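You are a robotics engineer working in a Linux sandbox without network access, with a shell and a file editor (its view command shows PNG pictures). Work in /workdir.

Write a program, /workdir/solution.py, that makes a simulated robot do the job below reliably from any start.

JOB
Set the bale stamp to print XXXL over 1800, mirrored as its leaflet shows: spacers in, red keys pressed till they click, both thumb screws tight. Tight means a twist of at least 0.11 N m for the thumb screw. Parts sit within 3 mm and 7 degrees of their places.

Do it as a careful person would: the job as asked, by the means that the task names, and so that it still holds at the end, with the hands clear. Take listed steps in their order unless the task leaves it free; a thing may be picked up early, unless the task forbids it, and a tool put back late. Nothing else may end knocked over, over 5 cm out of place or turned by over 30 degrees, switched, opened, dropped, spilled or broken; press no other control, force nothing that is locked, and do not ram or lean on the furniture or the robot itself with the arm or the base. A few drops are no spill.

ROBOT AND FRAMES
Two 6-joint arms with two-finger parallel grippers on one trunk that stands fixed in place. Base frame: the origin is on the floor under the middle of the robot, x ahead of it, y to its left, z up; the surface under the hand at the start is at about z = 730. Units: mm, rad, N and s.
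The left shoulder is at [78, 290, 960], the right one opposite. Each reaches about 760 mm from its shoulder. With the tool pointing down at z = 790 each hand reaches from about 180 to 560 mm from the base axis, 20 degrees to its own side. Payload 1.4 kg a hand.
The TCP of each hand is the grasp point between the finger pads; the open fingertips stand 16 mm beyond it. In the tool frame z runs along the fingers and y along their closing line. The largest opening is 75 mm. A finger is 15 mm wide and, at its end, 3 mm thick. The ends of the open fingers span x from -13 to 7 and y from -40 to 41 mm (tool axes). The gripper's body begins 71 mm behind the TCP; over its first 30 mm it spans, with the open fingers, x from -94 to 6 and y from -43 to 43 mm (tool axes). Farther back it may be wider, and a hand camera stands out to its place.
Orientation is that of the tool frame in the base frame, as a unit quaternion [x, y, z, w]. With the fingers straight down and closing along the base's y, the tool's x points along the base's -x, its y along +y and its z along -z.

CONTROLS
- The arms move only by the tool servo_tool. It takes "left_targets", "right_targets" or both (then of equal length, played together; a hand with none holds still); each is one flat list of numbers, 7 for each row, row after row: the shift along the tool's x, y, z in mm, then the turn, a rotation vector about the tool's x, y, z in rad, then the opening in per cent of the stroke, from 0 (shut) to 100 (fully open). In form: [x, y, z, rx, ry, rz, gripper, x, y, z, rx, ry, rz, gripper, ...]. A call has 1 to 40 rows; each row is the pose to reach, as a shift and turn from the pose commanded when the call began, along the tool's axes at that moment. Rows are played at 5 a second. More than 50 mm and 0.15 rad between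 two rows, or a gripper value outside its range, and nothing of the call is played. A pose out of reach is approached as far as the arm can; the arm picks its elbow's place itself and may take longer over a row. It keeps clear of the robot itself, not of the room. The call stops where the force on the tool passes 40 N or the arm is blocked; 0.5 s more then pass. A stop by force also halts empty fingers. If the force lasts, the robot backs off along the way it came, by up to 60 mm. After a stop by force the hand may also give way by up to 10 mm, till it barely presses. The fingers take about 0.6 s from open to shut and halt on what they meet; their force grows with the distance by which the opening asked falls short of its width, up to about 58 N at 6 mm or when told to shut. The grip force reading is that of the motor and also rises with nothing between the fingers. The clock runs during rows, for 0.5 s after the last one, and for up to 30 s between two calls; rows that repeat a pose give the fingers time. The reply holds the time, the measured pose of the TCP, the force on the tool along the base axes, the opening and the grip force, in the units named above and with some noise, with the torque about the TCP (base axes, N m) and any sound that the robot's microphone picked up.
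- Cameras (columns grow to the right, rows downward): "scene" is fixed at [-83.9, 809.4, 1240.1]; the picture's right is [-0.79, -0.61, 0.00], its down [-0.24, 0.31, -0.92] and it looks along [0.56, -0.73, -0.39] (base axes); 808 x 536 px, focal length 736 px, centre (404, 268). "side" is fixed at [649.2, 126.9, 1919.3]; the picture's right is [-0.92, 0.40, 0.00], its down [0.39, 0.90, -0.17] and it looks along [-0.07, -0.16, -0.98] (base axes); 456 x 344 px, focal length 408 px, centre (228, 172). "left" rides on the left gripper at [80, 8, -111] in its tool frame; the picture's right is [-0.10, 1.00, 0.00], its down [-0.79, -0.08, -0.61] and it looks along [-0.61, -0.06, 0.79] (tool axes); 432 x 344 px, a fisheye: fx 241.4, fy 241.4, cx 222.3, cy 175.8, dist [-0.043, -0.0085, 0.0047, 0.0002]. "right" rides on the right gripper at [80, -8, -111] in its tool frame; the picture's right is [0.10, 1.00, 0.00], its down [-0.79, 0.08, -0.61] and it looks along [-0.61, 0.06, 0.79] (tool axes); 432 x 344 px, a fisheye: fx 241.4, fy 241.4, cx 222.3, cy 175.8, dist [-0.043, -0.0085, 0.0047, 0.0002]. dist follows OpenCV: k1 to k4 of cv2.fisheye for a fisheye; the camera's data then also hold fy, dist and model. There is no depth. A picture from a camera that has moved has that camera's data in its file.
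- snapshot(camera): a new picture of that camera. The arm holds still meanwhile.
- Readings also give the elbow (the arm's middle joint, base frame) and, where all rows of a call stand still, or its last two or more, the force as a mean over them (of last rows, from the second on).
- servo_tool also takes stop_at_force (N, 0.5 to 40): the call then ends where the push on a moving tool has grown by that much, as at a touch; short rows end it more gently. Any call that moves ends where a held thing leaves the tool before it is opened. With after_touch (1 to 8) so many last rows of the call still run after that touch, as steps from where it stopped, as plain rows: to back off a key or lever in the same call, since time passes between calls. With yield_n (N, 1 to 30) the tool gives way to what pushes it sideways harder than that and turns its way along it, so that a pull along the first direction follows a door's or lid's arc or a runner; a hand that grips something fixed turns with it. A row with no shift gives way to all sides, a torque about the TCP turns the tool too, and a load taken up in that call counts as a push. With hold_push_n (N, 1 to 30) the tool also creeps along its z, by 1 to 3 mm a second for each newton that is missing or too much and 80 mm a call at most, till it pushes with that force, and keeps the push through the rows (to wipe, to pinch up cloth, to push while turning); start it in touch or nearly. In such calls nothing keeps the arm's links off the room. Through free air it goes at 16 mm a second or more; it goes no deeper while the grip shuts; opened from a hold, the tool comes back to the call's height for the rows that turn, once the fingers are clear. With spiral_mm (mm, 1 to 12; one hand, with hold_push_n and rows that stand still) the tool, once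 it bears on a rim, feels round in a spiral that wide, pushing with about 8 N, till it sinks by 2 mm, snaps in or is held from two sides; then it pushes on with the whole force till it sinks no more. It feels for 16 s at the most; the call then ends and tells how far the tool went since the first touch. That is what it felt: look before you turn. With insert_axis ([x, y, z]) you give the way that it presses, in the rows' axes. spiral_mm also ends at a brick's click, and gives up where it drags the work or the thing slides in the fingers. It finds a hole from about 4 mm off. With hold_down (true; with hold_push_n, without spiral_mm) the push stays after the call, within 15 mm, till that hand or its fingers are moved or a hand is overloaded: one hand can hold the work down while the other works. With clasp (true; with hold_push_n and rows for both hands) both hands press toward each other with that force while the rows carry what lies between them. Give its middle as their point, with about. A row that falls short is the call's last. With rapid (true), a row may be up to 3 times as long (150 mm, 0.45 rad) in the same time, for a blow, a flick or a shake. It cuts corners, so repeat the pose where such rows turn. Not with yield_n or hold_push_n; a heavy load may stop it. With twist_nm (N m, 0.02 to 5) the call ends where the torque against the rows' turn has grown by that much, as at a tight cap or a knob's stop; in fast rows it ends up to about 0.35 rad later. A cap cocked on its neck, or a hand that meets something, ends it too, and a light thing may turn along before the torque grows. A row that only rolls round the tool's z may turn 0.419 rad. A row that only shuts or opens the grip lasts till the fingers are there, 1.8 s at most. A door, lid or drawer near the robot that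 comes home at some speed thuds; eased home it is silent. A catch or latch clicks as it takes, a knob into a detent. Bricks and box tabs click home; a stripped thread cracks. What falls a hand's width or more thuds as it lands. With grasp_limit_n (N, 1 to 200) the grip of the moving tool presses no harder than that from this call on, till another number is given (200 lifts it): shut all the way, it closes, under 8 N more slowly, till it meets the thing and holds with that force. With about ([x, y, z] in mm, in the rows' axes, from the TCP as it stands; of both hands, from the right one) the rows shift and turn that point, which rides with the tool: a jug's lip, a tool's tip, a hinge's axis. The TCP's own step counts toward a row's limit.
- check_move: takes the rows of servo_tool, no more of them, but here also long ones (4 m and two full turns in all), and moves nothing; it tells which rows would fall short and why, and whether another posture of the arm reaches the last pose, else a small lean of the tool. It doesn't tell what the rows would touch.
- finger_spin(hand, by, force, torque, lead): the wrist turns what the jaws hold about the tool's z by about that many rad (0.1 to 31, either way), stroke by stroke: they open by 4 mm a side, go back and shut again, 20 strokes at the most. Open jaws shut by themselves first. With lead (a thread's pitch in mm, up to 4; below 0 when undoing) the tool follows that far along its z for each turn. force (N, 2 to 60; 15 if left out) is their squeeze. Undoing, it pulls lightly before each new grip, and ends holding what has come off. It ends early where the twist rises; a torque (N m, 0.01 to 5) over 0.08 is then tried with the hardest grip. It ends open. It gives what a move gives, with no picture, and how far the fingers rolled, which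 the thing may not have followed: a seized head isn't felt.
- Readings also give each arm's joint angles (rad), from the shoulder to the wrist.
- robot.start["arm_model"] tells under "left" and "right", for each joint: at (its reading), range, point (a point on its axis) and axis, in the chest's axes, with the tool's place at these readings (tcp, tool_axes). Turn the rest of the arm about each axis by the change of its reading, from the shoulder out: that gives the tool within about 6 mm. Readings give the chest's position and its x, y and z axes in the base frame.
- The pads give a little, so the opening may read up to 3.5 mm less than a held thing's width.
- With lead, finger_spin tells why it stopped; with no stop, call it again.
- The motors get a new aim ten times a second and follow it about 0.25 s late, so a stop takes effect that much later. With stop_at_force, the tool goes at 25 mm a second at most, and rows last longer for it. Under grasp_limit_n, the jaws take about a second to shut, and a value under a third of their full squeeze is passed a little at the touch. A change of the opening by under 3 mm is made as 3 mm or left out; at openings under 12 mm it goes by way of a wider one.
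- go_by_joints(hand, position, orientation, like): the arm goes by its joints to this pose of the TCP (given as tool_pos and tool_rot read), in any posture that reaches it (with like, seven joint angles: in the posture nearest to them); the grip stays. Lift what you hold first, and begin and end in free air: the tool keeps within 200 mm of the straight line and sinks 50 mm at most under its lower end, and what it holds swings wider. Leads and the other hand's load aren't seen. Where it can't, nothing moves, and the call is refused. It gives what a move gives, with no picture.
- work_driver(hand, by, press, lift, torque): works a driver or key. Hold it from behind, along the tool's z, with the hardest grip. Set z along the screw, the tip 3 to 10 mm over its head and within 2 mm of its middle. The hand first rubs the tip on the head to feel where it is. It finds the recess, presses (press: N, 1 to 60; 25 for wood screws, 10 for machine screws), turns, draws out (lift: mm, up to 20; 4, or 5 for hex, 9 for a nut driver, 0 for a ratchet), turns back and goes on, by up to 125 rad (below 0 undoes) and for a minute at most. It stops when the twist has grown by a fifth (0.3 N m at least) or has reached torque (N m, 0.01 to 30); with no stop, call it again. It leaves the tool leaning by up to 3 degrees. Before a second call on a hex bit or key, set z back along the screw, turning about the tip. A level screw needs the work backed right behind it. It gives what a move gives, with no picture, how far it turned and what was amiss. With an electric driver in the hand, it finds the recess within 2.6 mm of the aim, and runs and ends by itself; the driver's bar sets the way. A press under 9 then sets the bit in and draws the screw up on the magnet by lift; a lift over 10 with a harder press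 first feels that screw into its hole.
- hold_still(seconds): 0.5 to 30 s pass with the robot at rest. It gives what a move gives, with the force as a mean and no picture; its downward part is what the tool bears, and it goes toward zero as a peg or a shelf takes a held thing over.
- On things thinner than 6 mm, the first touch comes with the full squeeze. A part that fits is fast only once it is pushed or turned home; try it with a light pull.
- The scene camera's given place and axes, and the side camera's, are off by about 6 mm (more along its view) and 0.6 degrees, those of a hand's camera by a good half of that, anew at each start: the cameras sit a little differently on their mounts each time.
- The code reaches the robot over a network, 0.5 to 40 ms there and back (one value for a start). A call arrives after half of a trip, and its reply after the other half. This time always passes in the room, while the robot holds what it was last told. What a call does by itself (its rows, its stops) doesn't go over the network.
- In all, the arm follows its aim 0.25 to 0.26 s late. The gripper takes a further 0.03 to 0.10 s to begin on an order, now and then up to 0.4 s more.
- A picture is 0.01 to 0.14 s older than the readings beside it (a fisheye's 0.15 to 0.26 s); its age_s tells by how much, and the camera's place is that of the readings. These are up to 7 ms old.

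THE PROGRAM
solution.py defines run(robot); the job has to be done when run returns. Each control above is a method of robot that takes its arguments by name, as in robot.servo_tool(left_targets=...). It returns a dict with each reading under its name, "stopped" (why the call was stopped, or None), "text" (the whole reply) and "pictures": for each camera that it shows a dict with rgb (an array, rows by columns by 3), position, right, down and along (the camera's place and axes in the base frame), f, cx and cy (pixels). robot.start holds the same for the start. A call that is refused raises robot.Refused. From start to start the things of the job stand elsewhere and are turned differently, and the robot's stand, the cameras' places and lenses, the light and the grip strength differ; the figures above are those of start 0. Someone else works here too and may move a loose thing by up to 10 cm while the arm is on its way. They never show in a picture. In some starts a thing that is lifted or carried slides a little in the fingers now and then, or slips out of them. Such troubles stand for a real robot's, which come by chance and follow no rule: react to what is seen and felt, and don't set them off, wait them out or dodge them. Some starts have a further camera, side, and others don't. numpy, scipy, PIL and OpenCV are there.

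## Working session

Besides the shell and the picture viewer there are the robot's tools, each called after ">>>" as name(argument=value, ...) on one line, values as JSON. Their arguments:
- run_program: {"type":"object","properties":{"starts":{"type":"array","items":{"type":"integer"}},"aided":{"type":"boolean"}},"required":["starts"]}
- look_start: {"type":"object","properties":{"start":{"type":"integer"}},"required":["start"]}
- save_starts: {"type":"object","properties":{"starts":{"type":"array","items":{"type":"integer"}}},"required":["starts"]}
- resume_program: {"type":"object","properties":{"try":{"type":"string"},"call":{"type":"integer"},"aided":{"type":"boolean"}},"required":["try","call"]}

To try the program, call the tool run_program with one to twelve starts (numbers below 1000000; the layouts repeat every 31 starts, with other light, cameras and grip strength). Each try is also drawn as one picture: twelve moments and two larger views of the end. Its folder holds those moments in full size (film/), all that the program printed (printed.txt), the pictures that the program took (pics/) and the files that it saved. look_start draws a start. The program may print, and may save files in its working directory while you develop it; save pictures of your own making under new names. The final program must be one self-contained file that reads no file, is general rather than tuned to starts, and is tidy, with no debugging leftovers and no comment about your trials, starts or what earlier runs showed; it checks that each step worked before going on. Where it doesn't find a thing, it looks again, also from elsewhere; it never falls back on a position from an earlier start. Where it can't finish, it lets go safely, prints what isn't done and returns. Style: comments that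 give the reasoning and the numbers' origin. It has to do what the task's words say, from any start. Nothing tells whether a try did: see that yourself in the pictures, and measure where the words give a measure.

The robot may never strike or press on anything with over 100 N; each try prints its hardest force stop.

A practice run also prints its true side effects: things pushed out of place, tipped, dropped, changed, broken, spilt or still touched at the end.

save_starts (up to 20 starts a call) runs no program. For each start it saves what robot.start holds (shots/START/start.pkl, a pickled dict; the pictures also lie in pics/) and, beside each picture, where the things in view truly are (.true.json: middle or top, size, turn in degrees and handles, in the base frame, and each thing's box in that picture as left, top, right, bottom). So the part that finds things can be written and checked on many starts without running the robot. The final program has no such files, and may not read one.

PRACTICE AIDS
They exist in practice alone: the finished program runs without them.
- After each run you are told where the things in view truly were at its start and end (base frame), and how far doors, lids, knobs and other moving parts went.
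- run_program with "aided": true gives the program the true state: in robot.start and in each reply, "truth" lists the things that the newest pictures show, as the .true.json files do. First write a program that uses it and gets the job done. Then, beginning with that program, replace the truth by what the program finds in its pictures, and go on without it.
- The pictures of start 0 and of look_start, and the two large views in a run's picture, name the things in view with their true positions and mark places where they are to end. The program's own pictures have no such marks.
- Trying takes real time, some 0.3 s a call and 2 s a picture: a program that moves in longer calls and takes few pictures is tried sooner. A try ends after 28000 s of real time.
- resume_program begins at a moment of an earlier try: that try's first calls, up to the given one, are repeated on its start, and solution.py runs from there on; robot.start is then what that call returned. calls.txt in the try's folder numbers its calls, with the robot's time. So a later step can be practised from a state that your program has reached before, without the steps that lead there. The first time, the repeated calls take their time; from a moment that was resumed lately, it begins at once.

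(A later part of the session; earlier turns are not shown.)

```bash
cd /workdir; cat src/d_bench.py src/e_parts.py
```

```text
# ======================================================================================
# The bench. The arms' readings are off by several degrees, far more than the fits allow,
# so all work is done in the frame of the blue board, whose printed grid tells each picture
# where it was taken from: origin in the middle of its top, x to the right, y away from the
# robot, z up. The holder's frame is alike, with x toward its handle. The sizes were
# measured in hand pictures against the grid.
# ======================================================================================

BOARD_HALF = np.array([320.0, 165.0])
TABLE_Z = -10.0
BOARD_BOX = (pose(TABLE_Z / 2 * UP), (*2 * BOARD_HALF, -TABLE_Z))
BOARD_OUTLINE = cut(rectangle(-320, 320, -165, 165, 0), 20, trim=4)
GRID = np.vstack([cut([(x, -150, 0), (x, 150, 0)], 25, False) for x in range(-300, 301, 50)]
                 + [cut([(-300, y, 0), (300, y, 0)], 25, False) for y in range(-150, 151, 50)])

PLATE_TOP, WALL_TOP = 8.0, 18.0
ROW_Y = (28.0, -28.0)  # the leaflet's upper row, then its lower one
CHANNEL_HALF = np.array([55.0, 11.3])
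FRAME_HALF = np.array([61.3, 20.0])
BOSS_X, BOSS_RADIUS = (-86.0, 86.0), 8.5
PLATE_BOX = (pose([0, 0, PLATE_TOP / 2]), (200, 100, PLATE_TOP))
HANDLE_BOX = (pose([139, 0, 9]), (78, 18, 18))
HOLDER_BOXES = ([PLATE_BOX, HANDLE_BOX]
                + [(pose([0, y, WALL_TOP / 2]), (*2 * FRAME_HALF, WALL_TOP)) for y in ROW_Y]
                + [(pose([x, 0, WALL_TOP / 2]), (17, 17, WALL_TOP)) for x in BOSS_X])
PLATE_OUTLINE = cut(rectangle(-100, 100, -50, 50, PLATE_TOP), 8, trim=2)
# Beside the channels the plate is only a shaded ledge, whose edge does not show truly.
PLATE_OUTLINE = PLATE_OUTLINE[np.abs(PLATE_OUTLINE[:, :, 0]).min(1) > FRAME_HALF[0]]
# The channels' inner edges are left out: their chamfers shine differently from each side.
WALL_EDGES = np.vstack(
    [cut(rectangle(-FRAME_HALF[0], FRAME_HALF[0], y - FRAME_HALF[1], y + FRAME_HALF[1], WALL_TOP),
         8, trim=2) for y in ROW_Y]
    + [cut(circle((x, 0, WALL_TOP), BOSS_RADIUS, 14), 8) for x in BOSS_X])


def level_points(xs, ys, z=0.0):
    x, y = np.meshgrid(xs, ys)
    return np.stack([x, y, np.full(x.shape, float(z))], -1)


def on_board(points, inset=0.0):
    return (np.abs(np.asarray(points)[..., :2]) < BOARD_HALF - inset).all(-1)


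def holder_boxes(holder):
    return [(holder @ T, size) for T, size in HOLDER_BOXES]


def find_board(views, height):
    """The board's rough pose in the base frame, and the share of it that shows blue.

    Slides a rectangle of its size over the pictures, laid out flat at its height.
    """
    cell, best = 5.0, (-np.inf, None, 0.0)
    flat = level_points(np.arange(-800, 800, cell), np.arange(0, 1000, cell), height)
    size = tuple(int(n) for n in 2 * BOARD_HALF / cell)
    for yaw in np.arange(-170, -9, 2) * DEG:
        points = flat @ rz(yaw).T
        blue = np.mean([sample(view.blue, view.project(points)) for view in views], 0)
        inside = cv2.blur(blue, size)
        around = cv2.blur(blue, (size[0] + 16, size[1] + 16))
        _, score, _, (i, j) = cv2.minMaxLoc(blurred(2 * inside - 1.5 * around, 1.5))
        if score > best[0]:
            best = (score, pose(points[j, i], rz(yaw)), inside[j, i])
    return best[1:]


def fit_camera(view, spread, holder, holder_mm, boxes):
    """Fits view.C, and the holder's pose if one is given, to the grid and the outlines.

    spread is the covariance of view.C as it stands, and holder_mm the doubt about the
    holder. Leaves in the view the information that the picture gives on its pose, and the
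    shares of the board's and the holder's outline that lie where the fit puts them. Returns
    the holder's pose.
    """
    start, scale = view.C, np.linalg.cholesky(spread)
    boxes = list(boxes) + (holder_boxes(holder) if holder is not None else [])
    # The grid is only some 3 grey levels brighter than the blue around it.
    clean = grown(view.blue & view.free, -2).astype(np.float32)
    lines = (view.grey - blurred(view.grey * clean, 2) / (blurred(clean, 2) + 1e-3)) * clean
    lines = np.clip(lines * 95 / np.maximum(view.grey, 40), -6, 6)
    blueness = np.maximum(view.blueness, -5)

    def holder_at(x):
        return None if holder is None else slid(holder, x[6:] * holder_mm * [1, 1, 1 / 80])

    def cameras(x):
        C = nudged(start, scale @ x[:6])
        return [C, C] + ([inv(holder_at(x)) @ C] * 2 if holder is not None else [])

    def search(x, reach):
        view.C = cameras(x)[0]
        edges = [(BOARD_OUTLINE, blueness, "inside", 12), (GRID, lines, "line", 2.5),
                 (PLATE_OUTLINE, view.rgb[..., 0], "inside", 14),
                 (WALL_EDGES, view.rgb[..., 0], "inside", 14)]
        return [Matches(view, C, pieces[view.sees(apply(view.C @ inv(C), pieces), boxes).all(1)],
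                        image, kind, reach, full, max(0.4, reach / 5))
                for C, (pieces, image, kind, full) in zip(cameras(x), edges)]

    # The search covers three standard deviations, as seen from some 200 mm away.
    doubt = view.focal[0] * (np.sqrt(np.trace(spread[3:, 3:]) / 3) + holder_mm / 200)
    x = np.zeros(9)
    for reach in [r for r in (min(round(3 * doubt), 50), round(doubt)) if r > 6] + [6]:
        found = search(x, reach)
        share = min(1.0, reach / (3 * doubt))
        x = x + share * consensus(
            lambda d: np.concatenate([m.errors(C) for m, C in zip(found, cameras(x + share * d))]),
            np.concatenate([m.weight for m in found]), 9, 0.6 + reach / 30)
    for reach in (3, 2, 1.5):
        found = search(x, reach)
        x, information = solve(
            lambda x: np.concatenate([m.residual(C) for m, C in zip(found, cameras(x))]), x, 3)
    view.C = cameras(x)[0]
    of_camera = inv(inv(information + np.eye(9))[:6, :6]) - np.eye(6)
    view.information = inv(scale).T @ of_camera @ inv(scale)
    support, sought = np.array([(m.support(C), m.sought) for m, C in zip(found, cameras(x))]).T
    view.board_share = support[0] / (sought[0] + 5)
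    view.holder_share = support[2:].sum() / (sought[2:].sum() + 10)
    return holder_at(x)


def find_holder(views):
    """The holder's rough pose on the board from located views, or None.

    It shows as a grey plate with a red-brown handle at one end, and blue around it.
    """
    cell, best = 3.0, (0.0, None)
    flat = level_points(np.arange(-420, 421, cell), np.arange(-270, 271, cell), PLATE_TOP)
    layers, count = np.zeros(flat.shape, np.float32), 0.1
    for view in views:
        pixels = view.project(flat)
        r, g, b = np.moveaxis(sample(view.rgb, pixels), -1, 0)
        seen = sample(view.free, pixels) * on_board(flat)
        kinds = np.stack([(b < 1.35 * r) & (r < 1.25 * b), r > 1.35 * g, b > 1.5 * r], -1)
        layers, count = layers + kinds * seen[..., None], count + seen[..., None]
    layers = (layers / count).astype(np.float32)
    around = level_points(np.arange(-180, 181, cell), np.arange(-180, 181, cell), 4)
    for yaw in np.arange(-180, 180, 3) * DEG:
        plate, handle = (box_distance(around @ rz(yaw), *box) for box in (PLATE_BOX, HANDLE_BOX))
        parts = [(plate < 0, 0.6), (handle < 0, 0.2), ((plate > 0) & (plate < 12), 0.2)]
        template = np.stack([weight * m / m.sum() for m, weight in parts], -1).astype(np.float32)
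        _, score, _, (i, j) = cv2.minMaxLoc(cv2.matchTemplate(layers, template, cv2.TM_CCORR))
        if score > best[0]:
            middle = len(around) // 2
            best = (score, pose(flat[j + middle, i + middle] * [1, 1, 0], rz(yaw)))
    return best[1] if best[0] > 0.5 else None


# ======================================================================================
# The loose parts. A part's frame lies in its middle, with z out of its face, y toward the
# top of its sign and x along the row; set in the holder, it has the holder's axes.
# ======================================================================================

DEPTH, RELIEF = 22.0, 2.0  # all blocks are as deep as a channel; the signs stand proud
TYPE_WIDTH = {"X": 20, "L": 18, "1": 15, "8": 20, "0": 22, "7": 17, "M": 23}
# The 24 ways in which a block can lie with its edges along given axes.
TURNS = np.round(Rotation.create_group("O").as_matrix())
FACES = [np.round(R) for R in (np.eye(3), rx(np.pi / 2), ry(np.pi / 2), rx(-np.pi / 2),
                               ry(-np.pi / 2), rx(np.pi))]


class Shape:
    """A stack of prisms, each given as (anticlockwise polygon, lower z, upper z), and points
    along their edges with the edge's direction and the normals of the two faces there."""

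    def __init__(self, material, size, prisms):
        self.material, self.size = material, np.array(size, float)
        self.round = len(prisms[0][0]) > 4
        self.corners = np.vstack([p + z * UP for p, *ends in prisms for z in ends])
        if not self.round:
            self.corners = CORNERS * size
        rows = []
        for polygon, low, high in prisms:
            ahead = np.roll(polygon, -1, 0)
            sides = unit(np.cross(ahead - polygon, UP))
            for a, b, side, before in zip(polygon, ahead, sides, np.roll(sides, 1, 0)):
                for ends, other in (((a + low * UP, b + low * UP), -UP),
                                    ((a + high * UP, b + high * UP), UP),
                                    ((a + low * UP, a + high * UP), before)):
                    rows += [((p + q) / 2, q - p, side, other)
                             for p, q in cut(ends, 4, False, 0 if self.round else 1)]
        self.points, self.along, *self.normals = np.swapaxes(rows, 0, 1)
        self.outward = unit(self.normals[0] + self.normals[1])
        self.sharp = (self.normals[0] * self.normals[1]).sum(1) < 0.5


def block(material, width, height, relief=0.0):
    outline = np.array(rectangle(-width / 2, width / 2, -DEPTH / 2, DEPTH / 2, 0))
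    return Shape(material, (width, DEPTH, height), [(outline, -height / 2, height / 2 - relief)])


SHAPES = {kind: block("wood", width, 24, RELIEF) for kind, width in TYPE_WIDTH.items()}
SHAPES["spacer"], SHAPES["key"] = block("slate", 16, 21), block("red", 14, 22)
# Stand-ins for a type whose sign has not been seen yet.
SHAPES["wide"], SHAPES["narrow"] = block("wood", 21, 22), block("wood", 16.5, 22)
SHAPES["screw"] = Shape("brass", (24, 24, 22), [(circle((0, 0, 0), 12.2, 12), 2, 11),
                                                (circle((0, 0, 0), 2.6, 6), -11, -3)])
SHAPES["stand"] = Shape("wood", (22, 22, 14), [(circle((0, 0, 0), 11.2, 12), -7, 7)])
SCREW_HEAD = (pose([0, 0, 4.5]), (21, 21, 13))  # what can hide the shank: head and collar


def likeness(view, shape, poses, boxes):
    """How well the shape's edges show in the view for each of the poses (n, 4, 4).

    Returns summed scores and their summed weights. An edge scores up to 1 by the step in
    colour across it; the outline also by having the shape's material on its inside only.
    """
    R, eye = poses[:, :3, :3], view.C[:3, 3]
    own_eye = np.einsum("nji,nj->ni", R, eye - poses[:, :3, 3])[:, None]
    sight = unit(own_eye - shape.points)
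    facing = np.array([(sight * normal).sum(2) for normal in shape.normals])
    outline = (facing.min(0) < 0) & (facing.max(0) > 0)
    # A face seen at a glancing angle is too narrow for its two edges to be told apart.
    weight = outline + 0.6 * shape.sharp * ramp(facing.min(0), 0.1, 0.25)
    if shape is SHAPES["screw"]:
        shank = shape.points[:, 2] < 0
        toward = shape.points[shank] + sight[:, shank] * np.arange(-24, 25, 6)[:, None, None, None]
        weight[:, shank] *= box_distance(toward, *SCREW_HEAD).min(0) > 1
    n, m = np.nonzero(weight)
    points, along, outward = (np.einsum("kij,kj->ki", R[n], a[m])
                              for a in (shape.points, shape.along, shape.outward))
    points += poses[n, :3, 3]
    pixels = view.project(points)
    J = slopes(view.project, poses[0, :3, 3])
    across = along @ J.T @ [[0, 1], [-1, 0]]
    weight = weight[n, m] * norm(across, axis=1) * sample(view.free, pixels, cv2.INTER_NEAREST)
    for T, size in boxes:
        weight *= ray_box(eye, points - eye, T, np.asarray(size) - 0.6) > 1
    across = unit(across) * np.sign((across * (outward @ J.T)).sum(1))[:, None]
    step = norm(sample(view.rgb, pixels + across) - sample(view.rgb, pixels - across), axis=1)
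    inside, outside = (sample(view.materials[shape.material], pixels + k * across) for k in (-2, 2))
    if shape.material == "brass":
        inside = np.maximum(inside, 0.8 * sample(view.glare, pixels - 2 * across))
    score = step / (step + 20) * (0.4 + 0.6 * inside)
    score = np.where(outline[n, m], 0.7 * score + 0.3 * (inside - outside), score)
    return np.bincount(n, score * weight, len(poses)), np.bincount(n, weight, len(poses))


def rating(views, shape, poses, boxes):
    """The mean score of the shape's edges over all the views, for each of the poses."""
    totals = np.zeros((2, len(poses)))
    for view in views:
        way = np.linspace(poses[0, :3, 3], view.C[:3, 3], 40)
        near = [box for box in boxes if box_distance(way, *box).min() < 22]
        totals += likeness(view, shape, poses, near)
    # A few pixels of edge prove nothing, hence the 15 that count as misses.
    return totals[0] / (totals[1] + 15)


def evolve(rate, poses, sigma, spreads=(1, 1, 0.6, 0.35, 0.2, 0.1), brood=120):
    """The best pose near the given ones, and its rating. Each round jolts the best so far by
    a share of sigma (three shifts and three turns)."""
    rng, scores = np.random.default_rng(0), rate(poses)
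    for spread in spreads:
        best = np.argsort(-scores)[:2 + int(8 * spread)]
        young, jolts = poses[rng.choice(best, brood)], rng.normal(size=(brood, 6)) * sigma * spread
        young[:, :3, 3] += jolts[:, :3]
        young[:, :3, :3] = Rotation.from_rotvec(jolts[:, 3:]).as_matrix() @ young[:, :3, :3]
        poses, scores = np.vstack([poses[best], young]), np.r_[scores[best], rate(young)]
    return poses[scores.argmax()], scores.max()


def resting(shape, R, place, level):
    """The pose of the shape, turned by R, with its lowest corner on that level."""
    return pose([place[0], place[1], level - (shape.corners @ R[2]).min()], R)


def settled(shape, T):
    """The pose in which a part comes to rest that is let go on the board at the pose T."""
    R = T[:3, :3]
    if shape.round and abs(R[2, 2]) < 0.9:
        upward = unit(UP - R[2, 2] * R[:, 2])
    else:
        upward = R[:, np.abs(R[2]).argmax()]
    axis = np.cross(upward * np.sign(upward[2]), UP)
    return resting(shape, from_rotvec(unit(axis) * np.arcsin(norm(axis))) @ R, T[:3, 3], 0)


SLIDING = np.array([1.5, 1.5, 0, 0, 0, 6 * DEG])
TUMBLING = np.array([1.5, 1.5, 1.5, 6 * DEG, 6 * DEG, 6 * DEG])
# The ways in which each material's things can rest. A screw stands on its tip or its head,
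# lies on its rim, or leans on rim and tip at 52 degrees.
RESTS = {"wood": [("wide", 0), ("narrow", 0), ("narrow", 90), ("stand", 0)],
         "slate": [("spacer", 0), ("spacer", 90)],
         "red": [("key", 0), ("key", 90)],
         "brass": [("screw", 0), ("screw", 52), ("screw", 90), ("screw", 180)]}


class Part:
    def __init__(self, kind, T, score):
        self.kind, self.T, self.score = kind, T, score
        self.seat = None  # its number among the SEATS, once it is set
        self.fast = False  # a key that has clicked, or a screw that is tight
        self.doubtful = kind in ("wide", "narrow")  # its sign or the sign's turn is not known yet

    @property
    def shape(self):
        return SHAPES[self.kind]

    @property
    def place(self):
        return self.T[:3, 3]

    @property
    def box(self):
        return self.T, self.shape.size

    @property
    def foot(self):
        return apply(self.T, self.shape.corners)[:, 2].min()

    def refitted(self, views, boxes, sigma=SLIDING):
        """The pose near its own that best fits the views, and that pose's rating."""
        return evolve(lambda poses: rating(views, self.shape, poses, boxes), self.T[None], sigma)


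def shares(views, points, boxes):
    """For each material, the share of the views that show it at the points."""
    totals, count = {name: 0.0 for name in views[0].materials}, 0.0
    for view in views:
        pixels = view.project(points)
        weight = view.sees(points, boxes) * ramp(norm(points - view.C[:3, 3], axis=-1), 600, 330)
        weight = weight * (1 - sample(view.glare, pixels))
        count = count + weight
        for name, image in view.materials.items():
            totals[name] = totals[name] + weight * sample(image, pixels)
    return {name: total / (count + 0.1) for name, total in totals.items()}, count


def find_blobs(views, boxes, holder):
    """Spots (strength, material, place) where a part may lie: on and around the board, and
    at two heights over the holder.

    A point inside a part shows its material from every side; a point beside it does not.
    """
    ground = level_points(np.arange(-440, 441, 2.5), np.arange(-270, 291, 2.5), 13)
    ground[~on_board(ground), 2] += TABLE_Z
    blobs = []
    for points in [ground] + [apply(holder, level_points(np.arange(-120, 190, 2.5), np.arange(-70, 71, 2.5), z))
                              for z in (WALL_TOP + 3, WALL_TOP + 21)]:
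        share, count = shares(views, points, boxes)
        for material in RESTS:
            solid = share[material] ** 3
            spot = blurred(solid, 2.2) - 0.9 * blurred(solid, 7)
            peaks = (spot >= cv2.dilate(spot, np.ones((9, 9)))) & (spot > (0.2 if material == "slate" else 0.15))
            blobs += [(strength * min(seen, 3) / 3 - norm(off_board(place)) / 200, material, place)
                      for strength, seen, place in zip(spot[peaks], count[peaks], points[peaks])]
    return sorted(blobs, key=lambda blob: -blob[0])


def best_views(views, place, boxes, count=5):
    seeing = [view for view in views if view.sees(place + (CORNERS + UP / 2) * [12, 12, 6], boxes).mean() > 0.6]
    return sorted(seeing, key=lambda view: norm(view.C[:3, 3] - place))[:count]


def fit_blob(views, material, place, levels, boxes):
    """The part of that material, resting on one of the levels, that best explains the views."""
    fits = []
    for (kind, tilt), level in itertools.product(RESTS[material], levels):
        shape = SHAPES[kind]
        yaws = np.arange(0, 360 if shape.round else 180, 360 if shape.round and tilt % 180 == 0 else 15)
        seeds = [resting(shape, rz(yaw * DEG) @ ry(tilt * DEG), place[:2] + shift, level)
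                 for yaw in yaws for shift in itertools.product((-3, 0, 3), repeat=2)]
        fits.append(Part(kind, *evolve(lambda poses: rating(views, shape, poses, boxes),
                                       np.array(seeds), SLIDING, (1, 0.6, 0.35, 0.15), 60)))
    return max(fits, key=lambda part: part.score)


def fit_leaning(views, material, place, boxes):
    """Like fit_blob, for a part that may lean on something in any pose. With twice as many
    unknowns it fits anything a little better, hence the handicap."""
    rng, fits = np.random.default_rng(0), []
    seeds = np.array([pose(place + rng.normal(size=3) * [2, 2, 4], R)
                      for R in Rotation.from_quat(rng.normal(size=(1500, 4))).as_matrix()])
    for kind in dict(RESTS[material]).keys() - {"stand"}:
        T, score = evolve(lambda poses: rating(views, SHAPES[kind], poses, boxes), seeds, TUMBLING,
                          (1.5, 1.5, 1, 1, 0.7, 0.5, 0.3, 0.2), 200)
        fits.append(Part(kind, T, score - 0.04))
    return max(fits, key=lambda part: part.score)


# The strokes of the mirrored signs, in mm on the type's face; they are 2.4 mm wide.
RING = circle((0, 0, 0), 1, 16)[[*range(16), 0], :2]
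STROKES = {"X": [[(-6, -6.8), (6, 6.8)], [(-6, 6.8), (6, -6.8)]],
           "L": [[(5, 6.8), (5, -6.8), (-5, -6.8)]],
           "1": [[(-1.9, -6.8), (-1.9, 6.8), (3.5, 3.4)]],
           "7": [[(4.6, 6.8), (-4.6, 6.8), (1.5, -6.8)]],
           "M": [[(-7.6, -6.8), (-7.6, 6.8), (0, -1.2), (7.6, 6.8), (7.6, -6.8)]],
           "0": [RING * 6.75],
           "8": [RING * [4.8, 3.4] + [0, y] for y in (-3.4, 3.4)]}


def sign_template(kind):
    """The sign at 2 pixels a mm, as a camera blurs it, with zero mean and unit deviation."""
    canvas = np.ones((240, 240), np.float32)
    cv2.polylines(canvas, [np.round(np.array(s) * 10 + 119.5).astype(np.int32) for s in STROKES[kind]],
                  False, 0, 24)
    half = min(TYPE_WIDTH[kind] - 3, 18)
    template = blurred(canvas, 9)[2::5, 2::5][24 - 18:24 + 18, 24 - half:24 + half]
    return (template - template.mean()) / template.std()


# By sign and quarter turn; turns that look the same are left out.
TEMPLATES = {(kind, quarters): np.rot90(sign_template(kind), -quarters).copy()
             for kind in STROKES for quarters in range({"0": 1, "8": 2, "X": 2}.get(kind, 4))}


def read_face(views, face, boxes):
    """How well the face at that pose (z outward) shows each sign in each of four turns, as
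    {(kind, quarter turns): correlation}, and how finely it was seen, in pixels a mm."""
    steps = np.arange(-11.75, 12, 0.5)
    points = apply(face, level_points(steps, steps))
    scores, total, finest = dict.fromkeys(TEMPLATES, 0.0), 1e-9, 0.0
    for view in views:
        toward = view.C[:3, 3] - face[:3, 3]
        fineness = view.focal[0] * (toward @ face[:3, 2]) / (toward @ toward)
        seen = view.sees(points, boxes).astype(np.float32)
        if fineness < 0.25 or seen[10:-10, 10:-10].mean() < 0.7:
            continue
        weight = (fineness * seen[10:-10, 10:-10].mean()) ** 4
        total, finest = total + weight, max(finest, weight**0.25)
        patch = sample(view.rgb[..., 0], view.project(points), cv2.INTER_CUBIC)
        patch = (patch / np.average(patch[8:-8, 8:-8] + 1, weights=seen[8:-8, 8:-8]) - 1) * seen
        for sign, template in TEMPLATES.items():
            even = np.full(template.shape, 1 / template.size, np.float32)
            product, mean, square = (cv2.matchTemplate(*pair, cv2.TM_CCORR) for pair in (
                (patch, template * even), (patch, even), (patch**2, even)))
            # The grain of bare wood varies by under a tenth; that much is not a sign.
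            scores[sign] += weight * (product / np.sqrt(square - mean**2 + 0.1**2)).max()
    return {sign: score / total for sign, score in scores.items()}, finest


def face_poses(part):
    """The poses (z outward) of the middles of the part's faces, but for the one it lies on."""
    faces = [part.T @ pose(R[:, 2] * part.shape.size / 2, R) for R in FACES]
    return [face for face in faces if face[2, 2] > -0.5]


def read_sign(part, views, boxes):
    """Gives a stand-in its kind and true pose if one of its faces clearly shows a sign.

    Otherwise returns its faces, each as (fineness of the best view, best correlation, pose).
    """
    faces, signs = [], []
    for face in face_poses(part):
        scores, fineness = read_face(views, face, boxes)
        faces.append((fineness, max(scores.values()), face))
        signs += [(score, kind, face[:3, :3] @ rz(quarters * np.pi / 2))
                  for (kind, quarters), score in scores.items() if fineness > 0.5]
    signs.sort(key=lambda sign: -sign[0])
    # True signs correlate by 0.8 or more, bare faces by under 0.65. As a 1 is much like a
    # piece of an L or M, and an X like a turned X, the block's width has a say too.
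    if not signs or signs[0][0] < 0.7:
        return faces
    rivals = []
    for score, kind, R in signs[:3]:
        T, fit = Part(kind, resting(SHAPES[kind], R, part.place, part.foot), 0).refitted(views, boxes)
        rivals.append((score + 1.5 * fit, kind, T, fit))
    rivals.sort(key=lambda rival: -rival[0])
    if rivals[0][0] - rivals[1][0] < 0.08:
        return faces
    _, part.kind, part.T, part.score = rivals[0]
    part.doubtful = part.kind == "0"
    return []


def ring_stretch(view, T):
    """By how many mm the ring on a nought at the pose T is longer along its y than its x.

    The block is square, and only this (some 0.13 mm) tells upright from turned."""
    ways, radii = circle((0, 0, 0), 1, 48), np.arange(3.5, 9.6, 0.1)
    for _ in range(3):
        pixels = view.project(apply(T, ways[:, None] * radii[:, None] + 11 * UP))
        red = sample(view.rgb[..., 0], pixels, cv2.INTER_CUBIC)
        wood = np.minimum(red[:, :25].max(1), red[:, -25:].max(1))
        ink = np.maximum((0.3 * red.min(1) + 0.7 * wood)[:, None] - red, 1e-6)
        radius = ink @ radii / ink.sum(1)
        T = T @ pose(2 * radius @ ways / len(ways))
    return 8 * np.mean(radius * (ways[:, 1] ** 2 - ways[:, 0] ** 2))


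def off_board(place):
    """The way from the board's nearest point to the place; zero on the board."""
    return np.r_[place[:2] - np.clip(place[:2], -BOARD_HALF, BOARD_HALF), 0]


def likeliest_top(part):
    """A plain block's pose, with its z out of the face that is most likely its top.

    One that lies beside the board has toppled off it, so its top points away from the board.
    """
    away = unit(off_board(part.place))
    poses = [part.T @ pose(R=rx(k * np.pi / 2)) for k in range(4)]
    T = max(poses, key=lambda T: T[:3, 2] @ (away + 0.7 * UP))
    return resting(part.shape, T[:3, :3], part.place, part.foot)
```

```bash
cd /workdir; cat src/f_arm.py src/g_room.py src/j_drag.py
```

```text
# ======================================================================================
# An arm, calibrated by its own camera. All poses here are true poses in the board's frame.
# ======================================================================================

class Trouble(Exception):
    """A step that did not work out; the caller may look again and retry."""


def tool_pose(position, heading, tilt=0.0):
    """A pose with a level closing line. heading is the way that the camera looks, and tilt
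    swings the fingertips from straight down toward it."""
    return pose(position, rz(heading) @ ry(np.pi - tilt))


# What may be wrong with the readings: where the arm's root is (6), the joints' zeros (6),
# how much three joints sag under the arm's weight (3) and the camera's mount (6).
ERROR_SIGMA = np.r_[20, 20, 4, 0.008, 0.02, 0.03, [0.05] * 6, 0.008, 0.006, 0.005, MOUNT_SIGMA]
SAG = np.array([0.007, 0.017, 0.008])  # rad at full leverage, the mean of several calibrations
POSE_SCATTER = np.diag([0.5, 0.5, 0.5, 0.002, 0.002, 0.002]) ** 2  # what that model leaves over

# Friction leaves each joint up to 0.01 rad short of its aim, on the side that it came from.
# So a landing first wags the wrist by more than that and then comes in slowly; the shortfall
# is then nearly the same each time (LANDING_LAG, +-0.7 mm at the tool) and is aimed off for.
WAG = np.array([0.0, 0.0, 0.0, 0.025, 0.025, 0.025])
LANDING_LAG = np.array([0.0, -0.005, -0.001, 0.009, 0.007, 0.008])
FRICTION = np.array([0.001, 0.005, 0.003, 0.009, 0.007, 0.008])  # each joint's lag in slow motion
ROW_MM, ROW_RAD = 40.0, 0.135  # a little under what servo_tool takes between two rows


class Arm:
    def __init__(self, robot, hand, board):
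        self.robot, self.hand, self.other = robot, hand, None
        self.root = inv(board) @ pose(ARM_ROOT[hand])
        self.errors, self.doubt = np.zeros(21), np.eye(21)  # in units of ERROR_SIGMA
        self.sightings, self.fingers = {}, (np.zeros(6), np.zeros((6, 6)))
        self.local = np.eye(4)  # what the last view showed beyond the model, good near that pose
        self.lag = LANDING_LAG.copy()
        self.sounds = ""
        self.read(robot.start)
        self.aim, self.exact = None, False  # the commanded pose in the base frame
        self.goal, self.lead = self.q, np.zeros(6)  # the readings wanted, and the aim beyond them
        self.opening = STROKE
        self.part, self.held = None, None  # what is in the fingers, and its pose in the tool frame

    # ---- The model of the readings' errors ----

    def base(self, errors):
        own = nudged(np.eye(4), errors[:6] * ERROR_SIGMA[:6])
        return self.root @ own @ pose(-ARM_ROOT[self.hand])

    @staticmethod
    def offsets(q, errors):
        e = errors * ERROR_SIGMA
        shoulder, pitch, lean = (SAG + e[12:15]) * [np.sin(q[1]), np.sin(q[1:4].sum()), np.cos(q[4])]
        return e[6:12] + [0, shoulder, 0, pitch, lean, 0]

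    def tool_at(self, q, errors=None):
        errors = self.errors if errors is None else errors
        return self.base(errors) @ forward(self.hand, q + self.offsets(q, errors))

    def mount(self, errors=None):
        return nudged(MOUNT[self.hand], (self.errors if errors is None else errors)[15:] * MOUNT_SIGMA)

    def camera_at(self, q, errors):
        return self.tool_at(q, errors) @ self.mount(errors)

    @property
    def tool(self):
        return self.local @ self.tool_at(self.q)

    def expected_camera(self, q):
        """The camera's pose by the readings q, and its covariance."""
        C = self.camera_at(q, self.errors)
        J = slopes(lambda e: gap(C, self.camera_at(q, e)), self.errors)
        return C, J @ self.doubt @ J.T + POSE_SCATTER

    def learn(self, view):
        """Refits the errors to the located views: the first ones, which are far apart, and
        the latest ones, which are near the present work."""
        information = inv(inv(view.information + 1e-6 * np.eye(6)) + POSE_SCATTER)
        self.sightings[view.number] = (view.q, view.C, np.linalg.cholesky(information).T)
        sightings = list(self.sightings.values())
        del sightings[10:-14]

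        def residual(e):
            return np.concatenate([W @ gap(self.camera_at(q, e), C) for q, C, W in sightings]
                                  + [self.fingers[1] @ (e[15:] - self.fingers[0])])

        if len(sightings) < 8:
            self.errors, _ = solve(residual, self.errors, 2, robust=100)
        self.errors, information = solve(residual, self.errors, 2, robust=4)
        self.doubt = inv(information + np.eye(21))
        self.local = view.C @ inv(self.camera_at(view.q, self.errors))

    def joints_for(self, T):
        """The readings at which the tool truly is at T."""
        q = inverse(self.hand, inv(self.local @ self.base(self.errors)) @ T)
        return q - self.offsets(q - self.offsets(q, self.errors), self.errors)

    def ease(self, T):
        """How far (rad) poses keep the joints from their ends; below 0 they are out of reach.

        Within 0.3 rad of a straight elbow the arm no longer follows small steps.
        """
        q = inverse(self.hand, inv(self.base(self.errors)) @ T)
        bend = q[..., 2] - ELBOW_STRAIGHT
        q = q - (self.errors * ERROR_SIGMA)[6:12]
        room = np.minimum(q - JOINT_LOW, JOINT_HIGH - q).min(-1)
        return np.minimum(room - 0.07, np.minimum(bend, q[..., 2] - ELBOW_STRAIGHT) - 0.3)

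    # ---- Moving ----

    def read(self, reply):
        self.reply = reply
        self.q = np.delete(reply[f"{self.hand}_joint angles"], 2)
        self.width = reply[f"{self.hand}_gripper_width"]
        self.sounds += str(reply.get("heard") or "")

    def synchronise(self):
        """Makes the commanded pose known exactly, as the rows count from it. In free air only."""
        aim = forward(self.hand, self.q)
        try:
            self.read(self.robot.go_by_joints(
                hand=self.hand, position=aim[:3, 3].tolist(),
                orientation=Rotation.from_matrix(aim[:3, :3]).as_quat().tolist(),
                like=np.insert(self.q, 2, 0).tolist()))
        except self.robot.Refused as e:
            say("REFUSED", e)  # DEV
            return  # it is tried again before the next move
        self.aim, self.exact = aim, True

    def play(self, joints, opening=None, **options):
        """Plays rows of joint readings, with rows put in where a step is too long."""
        if opening is not None:
            self.opening = min(opening, STROKE)
        aims, last = [], inverse(self.hand, self.aim)
        for q in joints:
            step = gap(forward(self.hand, last), forward(self.hand, q))
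            count = int(max(norm(step[:3]) / ROW_MM, norm(step[3:]) / ROW_RAD)) + 1
            aims += [forward(self.hand, p) for p in np.linspace(last, q, count + 1)[1:]]
            last = q
        while aims:
            rows, start = [], inv(self.aim)
            # A call ends before its turn nears pi, where a rotation vector flips.
            while aims and len(rows) < 40 and not (rows and norm(rows[-1][3:6]) > 2.8):
                self.aim = aims.pop(0)
                rows.append(np.r_[gap(np.eye(4), start @ self.aim), 100 * self.opening / STROKE])
            self.read(self.robot.servo_tool(
                **{f"{self.hand}_targets": np.ravel(rows).tolist()}, **options))
            if self.reply["stopped"]:
                aims = []
                for arm in (self, self.other):  # a stop sets both commands to the measured poses
                    arm.read(self.reply)
                    arm.aim, arm.exact = forward(arm.hand, arm.q), False
        if self.part and (self.width < 8 or "left the tool" in str(self.reply["stopped"])):
            self.part = None
            raise Trouble("a part slipped out of the fingers")
        return not self.reply["stopped"]

    def line(self, A, B, step=25.0):
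        """Joint readings along the straight way from pose A (left out) to pose B."""
        way = gap(A, B)
        count = int(max(norm(way[:3]) / step, norm(way[3:]) / 0.12)) + 1
        return [self.joints_for(nudged(A, way * k / count)) for k in range(1, count + 1)]

    def swing(self, A, B):
        """Joint readings from A to B, easing in and out, never lower than the straight line."""
        first, last = self.joints_for(A), self.joints_for(B)
        count = int(max(norm(gap(A, B)[:3]) / 30, np.abs(last - first).max() / 0.13)) + 1
        joints = []
        for share in np.arange(1, count + 1) / count:
            share -= 0.08 * np.sin(2 * np.pi * share)
            q = first + (last - first) * share
            here = self.local @ self.tool_at(q)
            dip = np.interp(share, (0, 1), (A[2, 3], B[2, 3])) - here[2, 3]
            raised = shifted(here, max(dip, 0) * UP)
            joints.append(self.joints_for(raised) if self.ease(raised) > 0 else q)
        return joints

    def move(self, T, step=25.0, **options):
        """Goes straight to T, to within the 2 or 3 mm that friction leaves."""
        joints = self.line(self.tool, T, step)
        return self.play(joints + joints[-1:], **options)

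    def land(self, T, height=12.0, way=None, free=True, **options):
        """Comes down on T from that height, to about a millimetre, after the rows of way.

        A landing in free air also teaches the lag. Returns by how much the tool is off."""
        top, low = shifted(T, height * UP), shifted(T, min(height, 12) * UP)
        wagged = pose(top[:3, 3], (self.local @ self.tool_at(self.joints_for(top) + WAG))[:3, :3])
        joints = (self.line(self.tool, top) if way is None else way)[:-1]
        joints += [self.joints_for(nudged(wagged, gap(wagged, top) * k)) for k in (0, 0, 0.5, 1)]
        joints += self.line(top, low, 8) if height > 12 else []
        joints += [self.joints_for(shifted(T, h * UP)) for h in (9, 6, 4, 2, 0, 0) if h < height]
        self.goal, self.lead = joints[-1], -self.lag
        if self.play([q + self.lead for q in joints], **options) and free:
            self.lag += 0.15 * np.clip(self.q - joints[-1], -0.015, 0.015)
        return self.tool[:3, 3] - T[:3, 3]

    def glide(self, poses, **options):
        """Goes on from a landing through closely spaced poses, aiming off for the friction."""
        joints = []
        for q in map(self.joints_for, poses):
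            self.goal, self.lead = q, np.clip(self.lead + 2 * (q - self.goal), -FRICTION, FRICTION)
            joints.append(q + self.lead)
        return self.play(joints + joints[-1:], **options)

    def relax(self):
        """Aims the joints at where they are, or the hand would spring on as the fingers open."""
        self.play([self.q] * 2)

    def grip(self, opening, rows=3, **options):
        return self.play([inverse(self.hand, self.aim)] * rows, opening, **options)


# ======================================================================================
# What is in the way: a map of heights over the board's plane. Hands come and go
# vertically, so a pose that is clear has a clear approach too.
# ======================================================================================

CELL, MAP_HALF = 2.0, np.array([700.0, 600.0])
# The slab that the arms stand on, in the base frame: measured in scene pictures, plus 8 mm.
SLAB = (pose([0, 0, 823]), (2 * 180, 2 * 440, 2 * 40))


class HeightMap:
    def __init__(self, z=None):
        self.z = np.full((2 * MAP_HALF[::-1] / CELL).astype(int), TABLE_Z, np.float32) if z is None else z

    def copy(self):
        return HeightMap(self.z.copy())

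    @staticmethod
    def cells(points):
        return (np.asarray(points)[..., :2] + MAP_HALF) / CELL

    def add(self, T, size):
        """Raises the map under a box to the box's top."""
        corners = apply(T, CORNERS * size)
        hull = cv2.convexHull(np.round(self.cells(corners) * 16).astype(np.int32))
        under = cv2.fillConvexPoly(np.zeros(self.z.shape, np.uint8), hull, 1, shift=4) > 0
        self.z[under] = np.maximum(self.z[under], corners[:, 2].max())
        return self

    def at(self, points):
        i = np.clip(self.cells(points) + 0.5, 0, np.array(self.z.shape[::-1]) - 1).astype(int)
        return self.z[i[..., 1], i[..., 0]]

    def headroom(self, poses, points):
        """For each of the poses (..., 4, 4), how far its lowest point stays above the map."""
        placed = points @ np.swapaxes(poses[..., :3, :3], -1, -2) + poses[..., None, :3, 3]
        return (placed[..., 2] - self.at(placed)).min(-1)


def clutter(views, boxes):
    """The heights of the board and of the things around it, apart from the boxes.

    A point is taken as solid if most views show neither board, table nor wood there, and
    if the same holds for all points under it."""
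    step = 4
    ground = level_points(*(np.arange(-half, half, step) + (step - CELL) / 2 for half in MAP_HALF))
    beyond = box_distance(ground, *BOARD_BOX)
    near = (beyond < 130) & (ground[..., 1] > -BOARD_HALF[1])
    points = ground[near] + np.arange(step, 64, step)[:, None, None] * UP
    points[..., 2] += TABLE_Z * ~on_board(points)
    solid = count = np.zeros(points.shape[:2])
    for view in views:
        known = np.any([view.outline(apply(T, CORNERS * size)) for T, size in boxes], 0)
        free = view.free & ~grown(known, 3)
        odd = np.clip(1 - view.materials["bare"] - view.materials["wood"], 0, 1)
        pixels, weight = view.project(points), ramp(norm(points - view.C[:3, 3], axis=-1), 600, 330)
        solid, count = solid + weight * sample(odd * free, pixels), count + weight * sample(free, pixels)
    height = np.zeros(near.shape, np.float32)
    height[near] = step * np.cumprod(solid > 0.5 * count + 0.3, 0).sum(0)
    # Pale tops are carved away, so a thing counts as 10 mm higher than its highest part nearby.
    height = grown(grown(height > 0, -1), 1) * (cv2.dilate(height, np.ones((9, 9))) + 10)
    # Farther out than the views reach, leaflets and tubs stand on the table.
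    height = np.maximum(height, np.clip(beyond - 100, 0, 130) * ramp(ground[..., 1], -200, 200))
    height += TABLE_Z * ~on_board(ground, -1)
    return HeightMap(np.kron(height, np.ones((round(step / CELL),) * 2)).astype(np.float32))


# ======================================================================================
# Where the holder has to lie. Blocks are set with the hand turned along the rows, and the
# screws are turned with it upright, and both shorten the reach. So a holder that lies far
# off is first drawn nearer, as a person would do.
# ======================================================================================

# The leaflet's rows from the handle's end on, which is the order in which they print.
ROWS = (("X", "X", "X", "L", "spacer", "key"), ("1", "8", "0", "0", "spacer", "key"))
SCREW_ENTERED, SCREW_HOME = 25.7, 20.0  # height of its middle at the thread's start and end
HEAD_GRIP = 6.5 + PINCH[2] - 0.4  # the upright TCP's height over a screw's middle


def longest_run(usable):
    """The first index and the length of the longest run of True in a cyclic array."""
    runs = np.array([np.cumprod(np.roll(usable, -k, -1), -1).sum(-1) for k in range(usable.shape[-1])])
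    return runs.argmax(0), runs.max(0)


def holder_costs(arms, holders):
    """How awkward the whole job is with the holder at each of the poses (n, 4, 4)."""
    cost = 0.0
    for x, y in itertools.product((-48, 0, 45), ROW_Y):
        tools = holders[:, None, None] @ pose([x, y, WALL_TOP + 1.5]) @ PINCHINGS[::12, 3:6]
        each = np.array([awkwardness(arm, tools) for arm in arms])
        cost += np.clip(each.min((0, 2)), 0.1, 2).mean(1) + 3 * np.isinf(each).all((0, 2, 3))
        cost += np.minimum(each.min((2, 3)), 0.6).mean(0)  # if both arms reach, less is passed over
    for x in BOSS_X:
        tools = holders[:, None] @ pose([x, 0, WALL_TOP + 5]) @ PINCHINGS[:, 3]
        stroke = np.max([longest_run(np.minimum(arm.ease(tools), arm.ease(raised(tools, 40))) > 0.08)[1]
                         for arm in arms], 0)
        cost += 0.4 * ramp(stroke, 12, 7) + 8 * ramp(stroke, 8, 4)
    return cost


def plan_drag(arms, holder, fixed, movable):
    """The holder's poses along the best way to where the job is easiest; it has to keep off
    the fixed parts, and each movable one on the way costs a transfer."""
    xs, ys, yaws = np.arange(-60, 131, 10), np.arange(-170, 21, 10), np.arange(-25, 26, 5) * DEG
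    steps = np.stack(np.meshgrid(xs, ys, yaws, indexing="ij"), -1)
    poses = np.array([slid(holder, step) for step in steps.reshape(-1, 3)])

    def room(part):
        corners = inv(poses) @ np.c_[apply(part.T, part.shape.corners) * [1, 1, 0] + 4 * UP,
                                     np.ones(len(part.shape.corners))].T
        return np.min([box_distance(np.swapaxes(corners[:, :3], 1, 2), *box).min(1)
                       for box in (PLATE_BOX, HANDLE_BOX)], 0)

    toll = 0.1 + sum(0.15 * ramp(room(part), 14, 6) + 50 * (room(part) < 5) for part in fixed)
    plate = np.swapaxes(poses[:, :3] @ np.c_[CORNERS * PLATE_BOX[1], np.ones(8)].T, 1, 2)
    toll = toll + 50 * ~on_board(plate, 5).all(1)
    touched = np.array([room(part) < 10 for part in movable], bool).reshape(len(movable), len(poses))
    index = np.arange(len(poses)).reshape(steps.shape[:3])
    edges = []
    for move in itertools.product((-1, 0, 1), repeat=3):
        a, b = (index[tuple(slice(max(k * m, 0), min(k * m, 0) or None) for m in move)].ravel()
                for k in (-1, 1))
        edges.append((toll[b] * norm(move) + 0.4 * (touched[:, b] & ~touched[:, a]).sum(0), a, b))
    weight, a, b = np.concatenate(edges, 1)
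    start = norm(steps, axis=-1).argmin()
    length, before = csgraph.dijkstra(csr_matrix((weight, (a.astype(int), b.astype(int)))),
                                      indices=start, return_predecessors=True)
    way = [np.argmin(length + holder_costs(arms, poses) + 0.5 * (index.ravel() != start))]
    while way[-1] != start:
        way.append(before[way[-1]])
    return poses[way[::-1]], [part for part, hit in zip(movable, touched) if hit[way[:-1]].any()]


def drag_grip(arms, way, heights):
    """The best grip, over the near channel's frame, for taking the holder along that way."""
    best, width = Grip(np.inf, None, None, 0, 0), 2 * FRAME_HALF[1]
    own = HeightMap()
    for box in HOLDER_BOXES:
        own.add(*box)
    for arm, x, heading, tilt in itertools.product(arms, range(-40, 41, 20), (0, np.pi), (0, 12, 25, 38, 48)):
        tool = pinching(np.array([x, ROW_Y[1], PLATE_TOP + 2.5]), heading, tilt * DEG)
        points = hand_points(arm.hand, width + 7, 0.5)
        if own.headroom(tool, points) > 1 and heights.headroom(way @ tool, points).min() > 1:
            cost = awkwardness(arm, way @ tool).max() + abs(x - 15) / 400
            best = min(best, Grip(cost, arm, tool, width + 7, width), key=lambda grip: grip.cost)
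    return best
```

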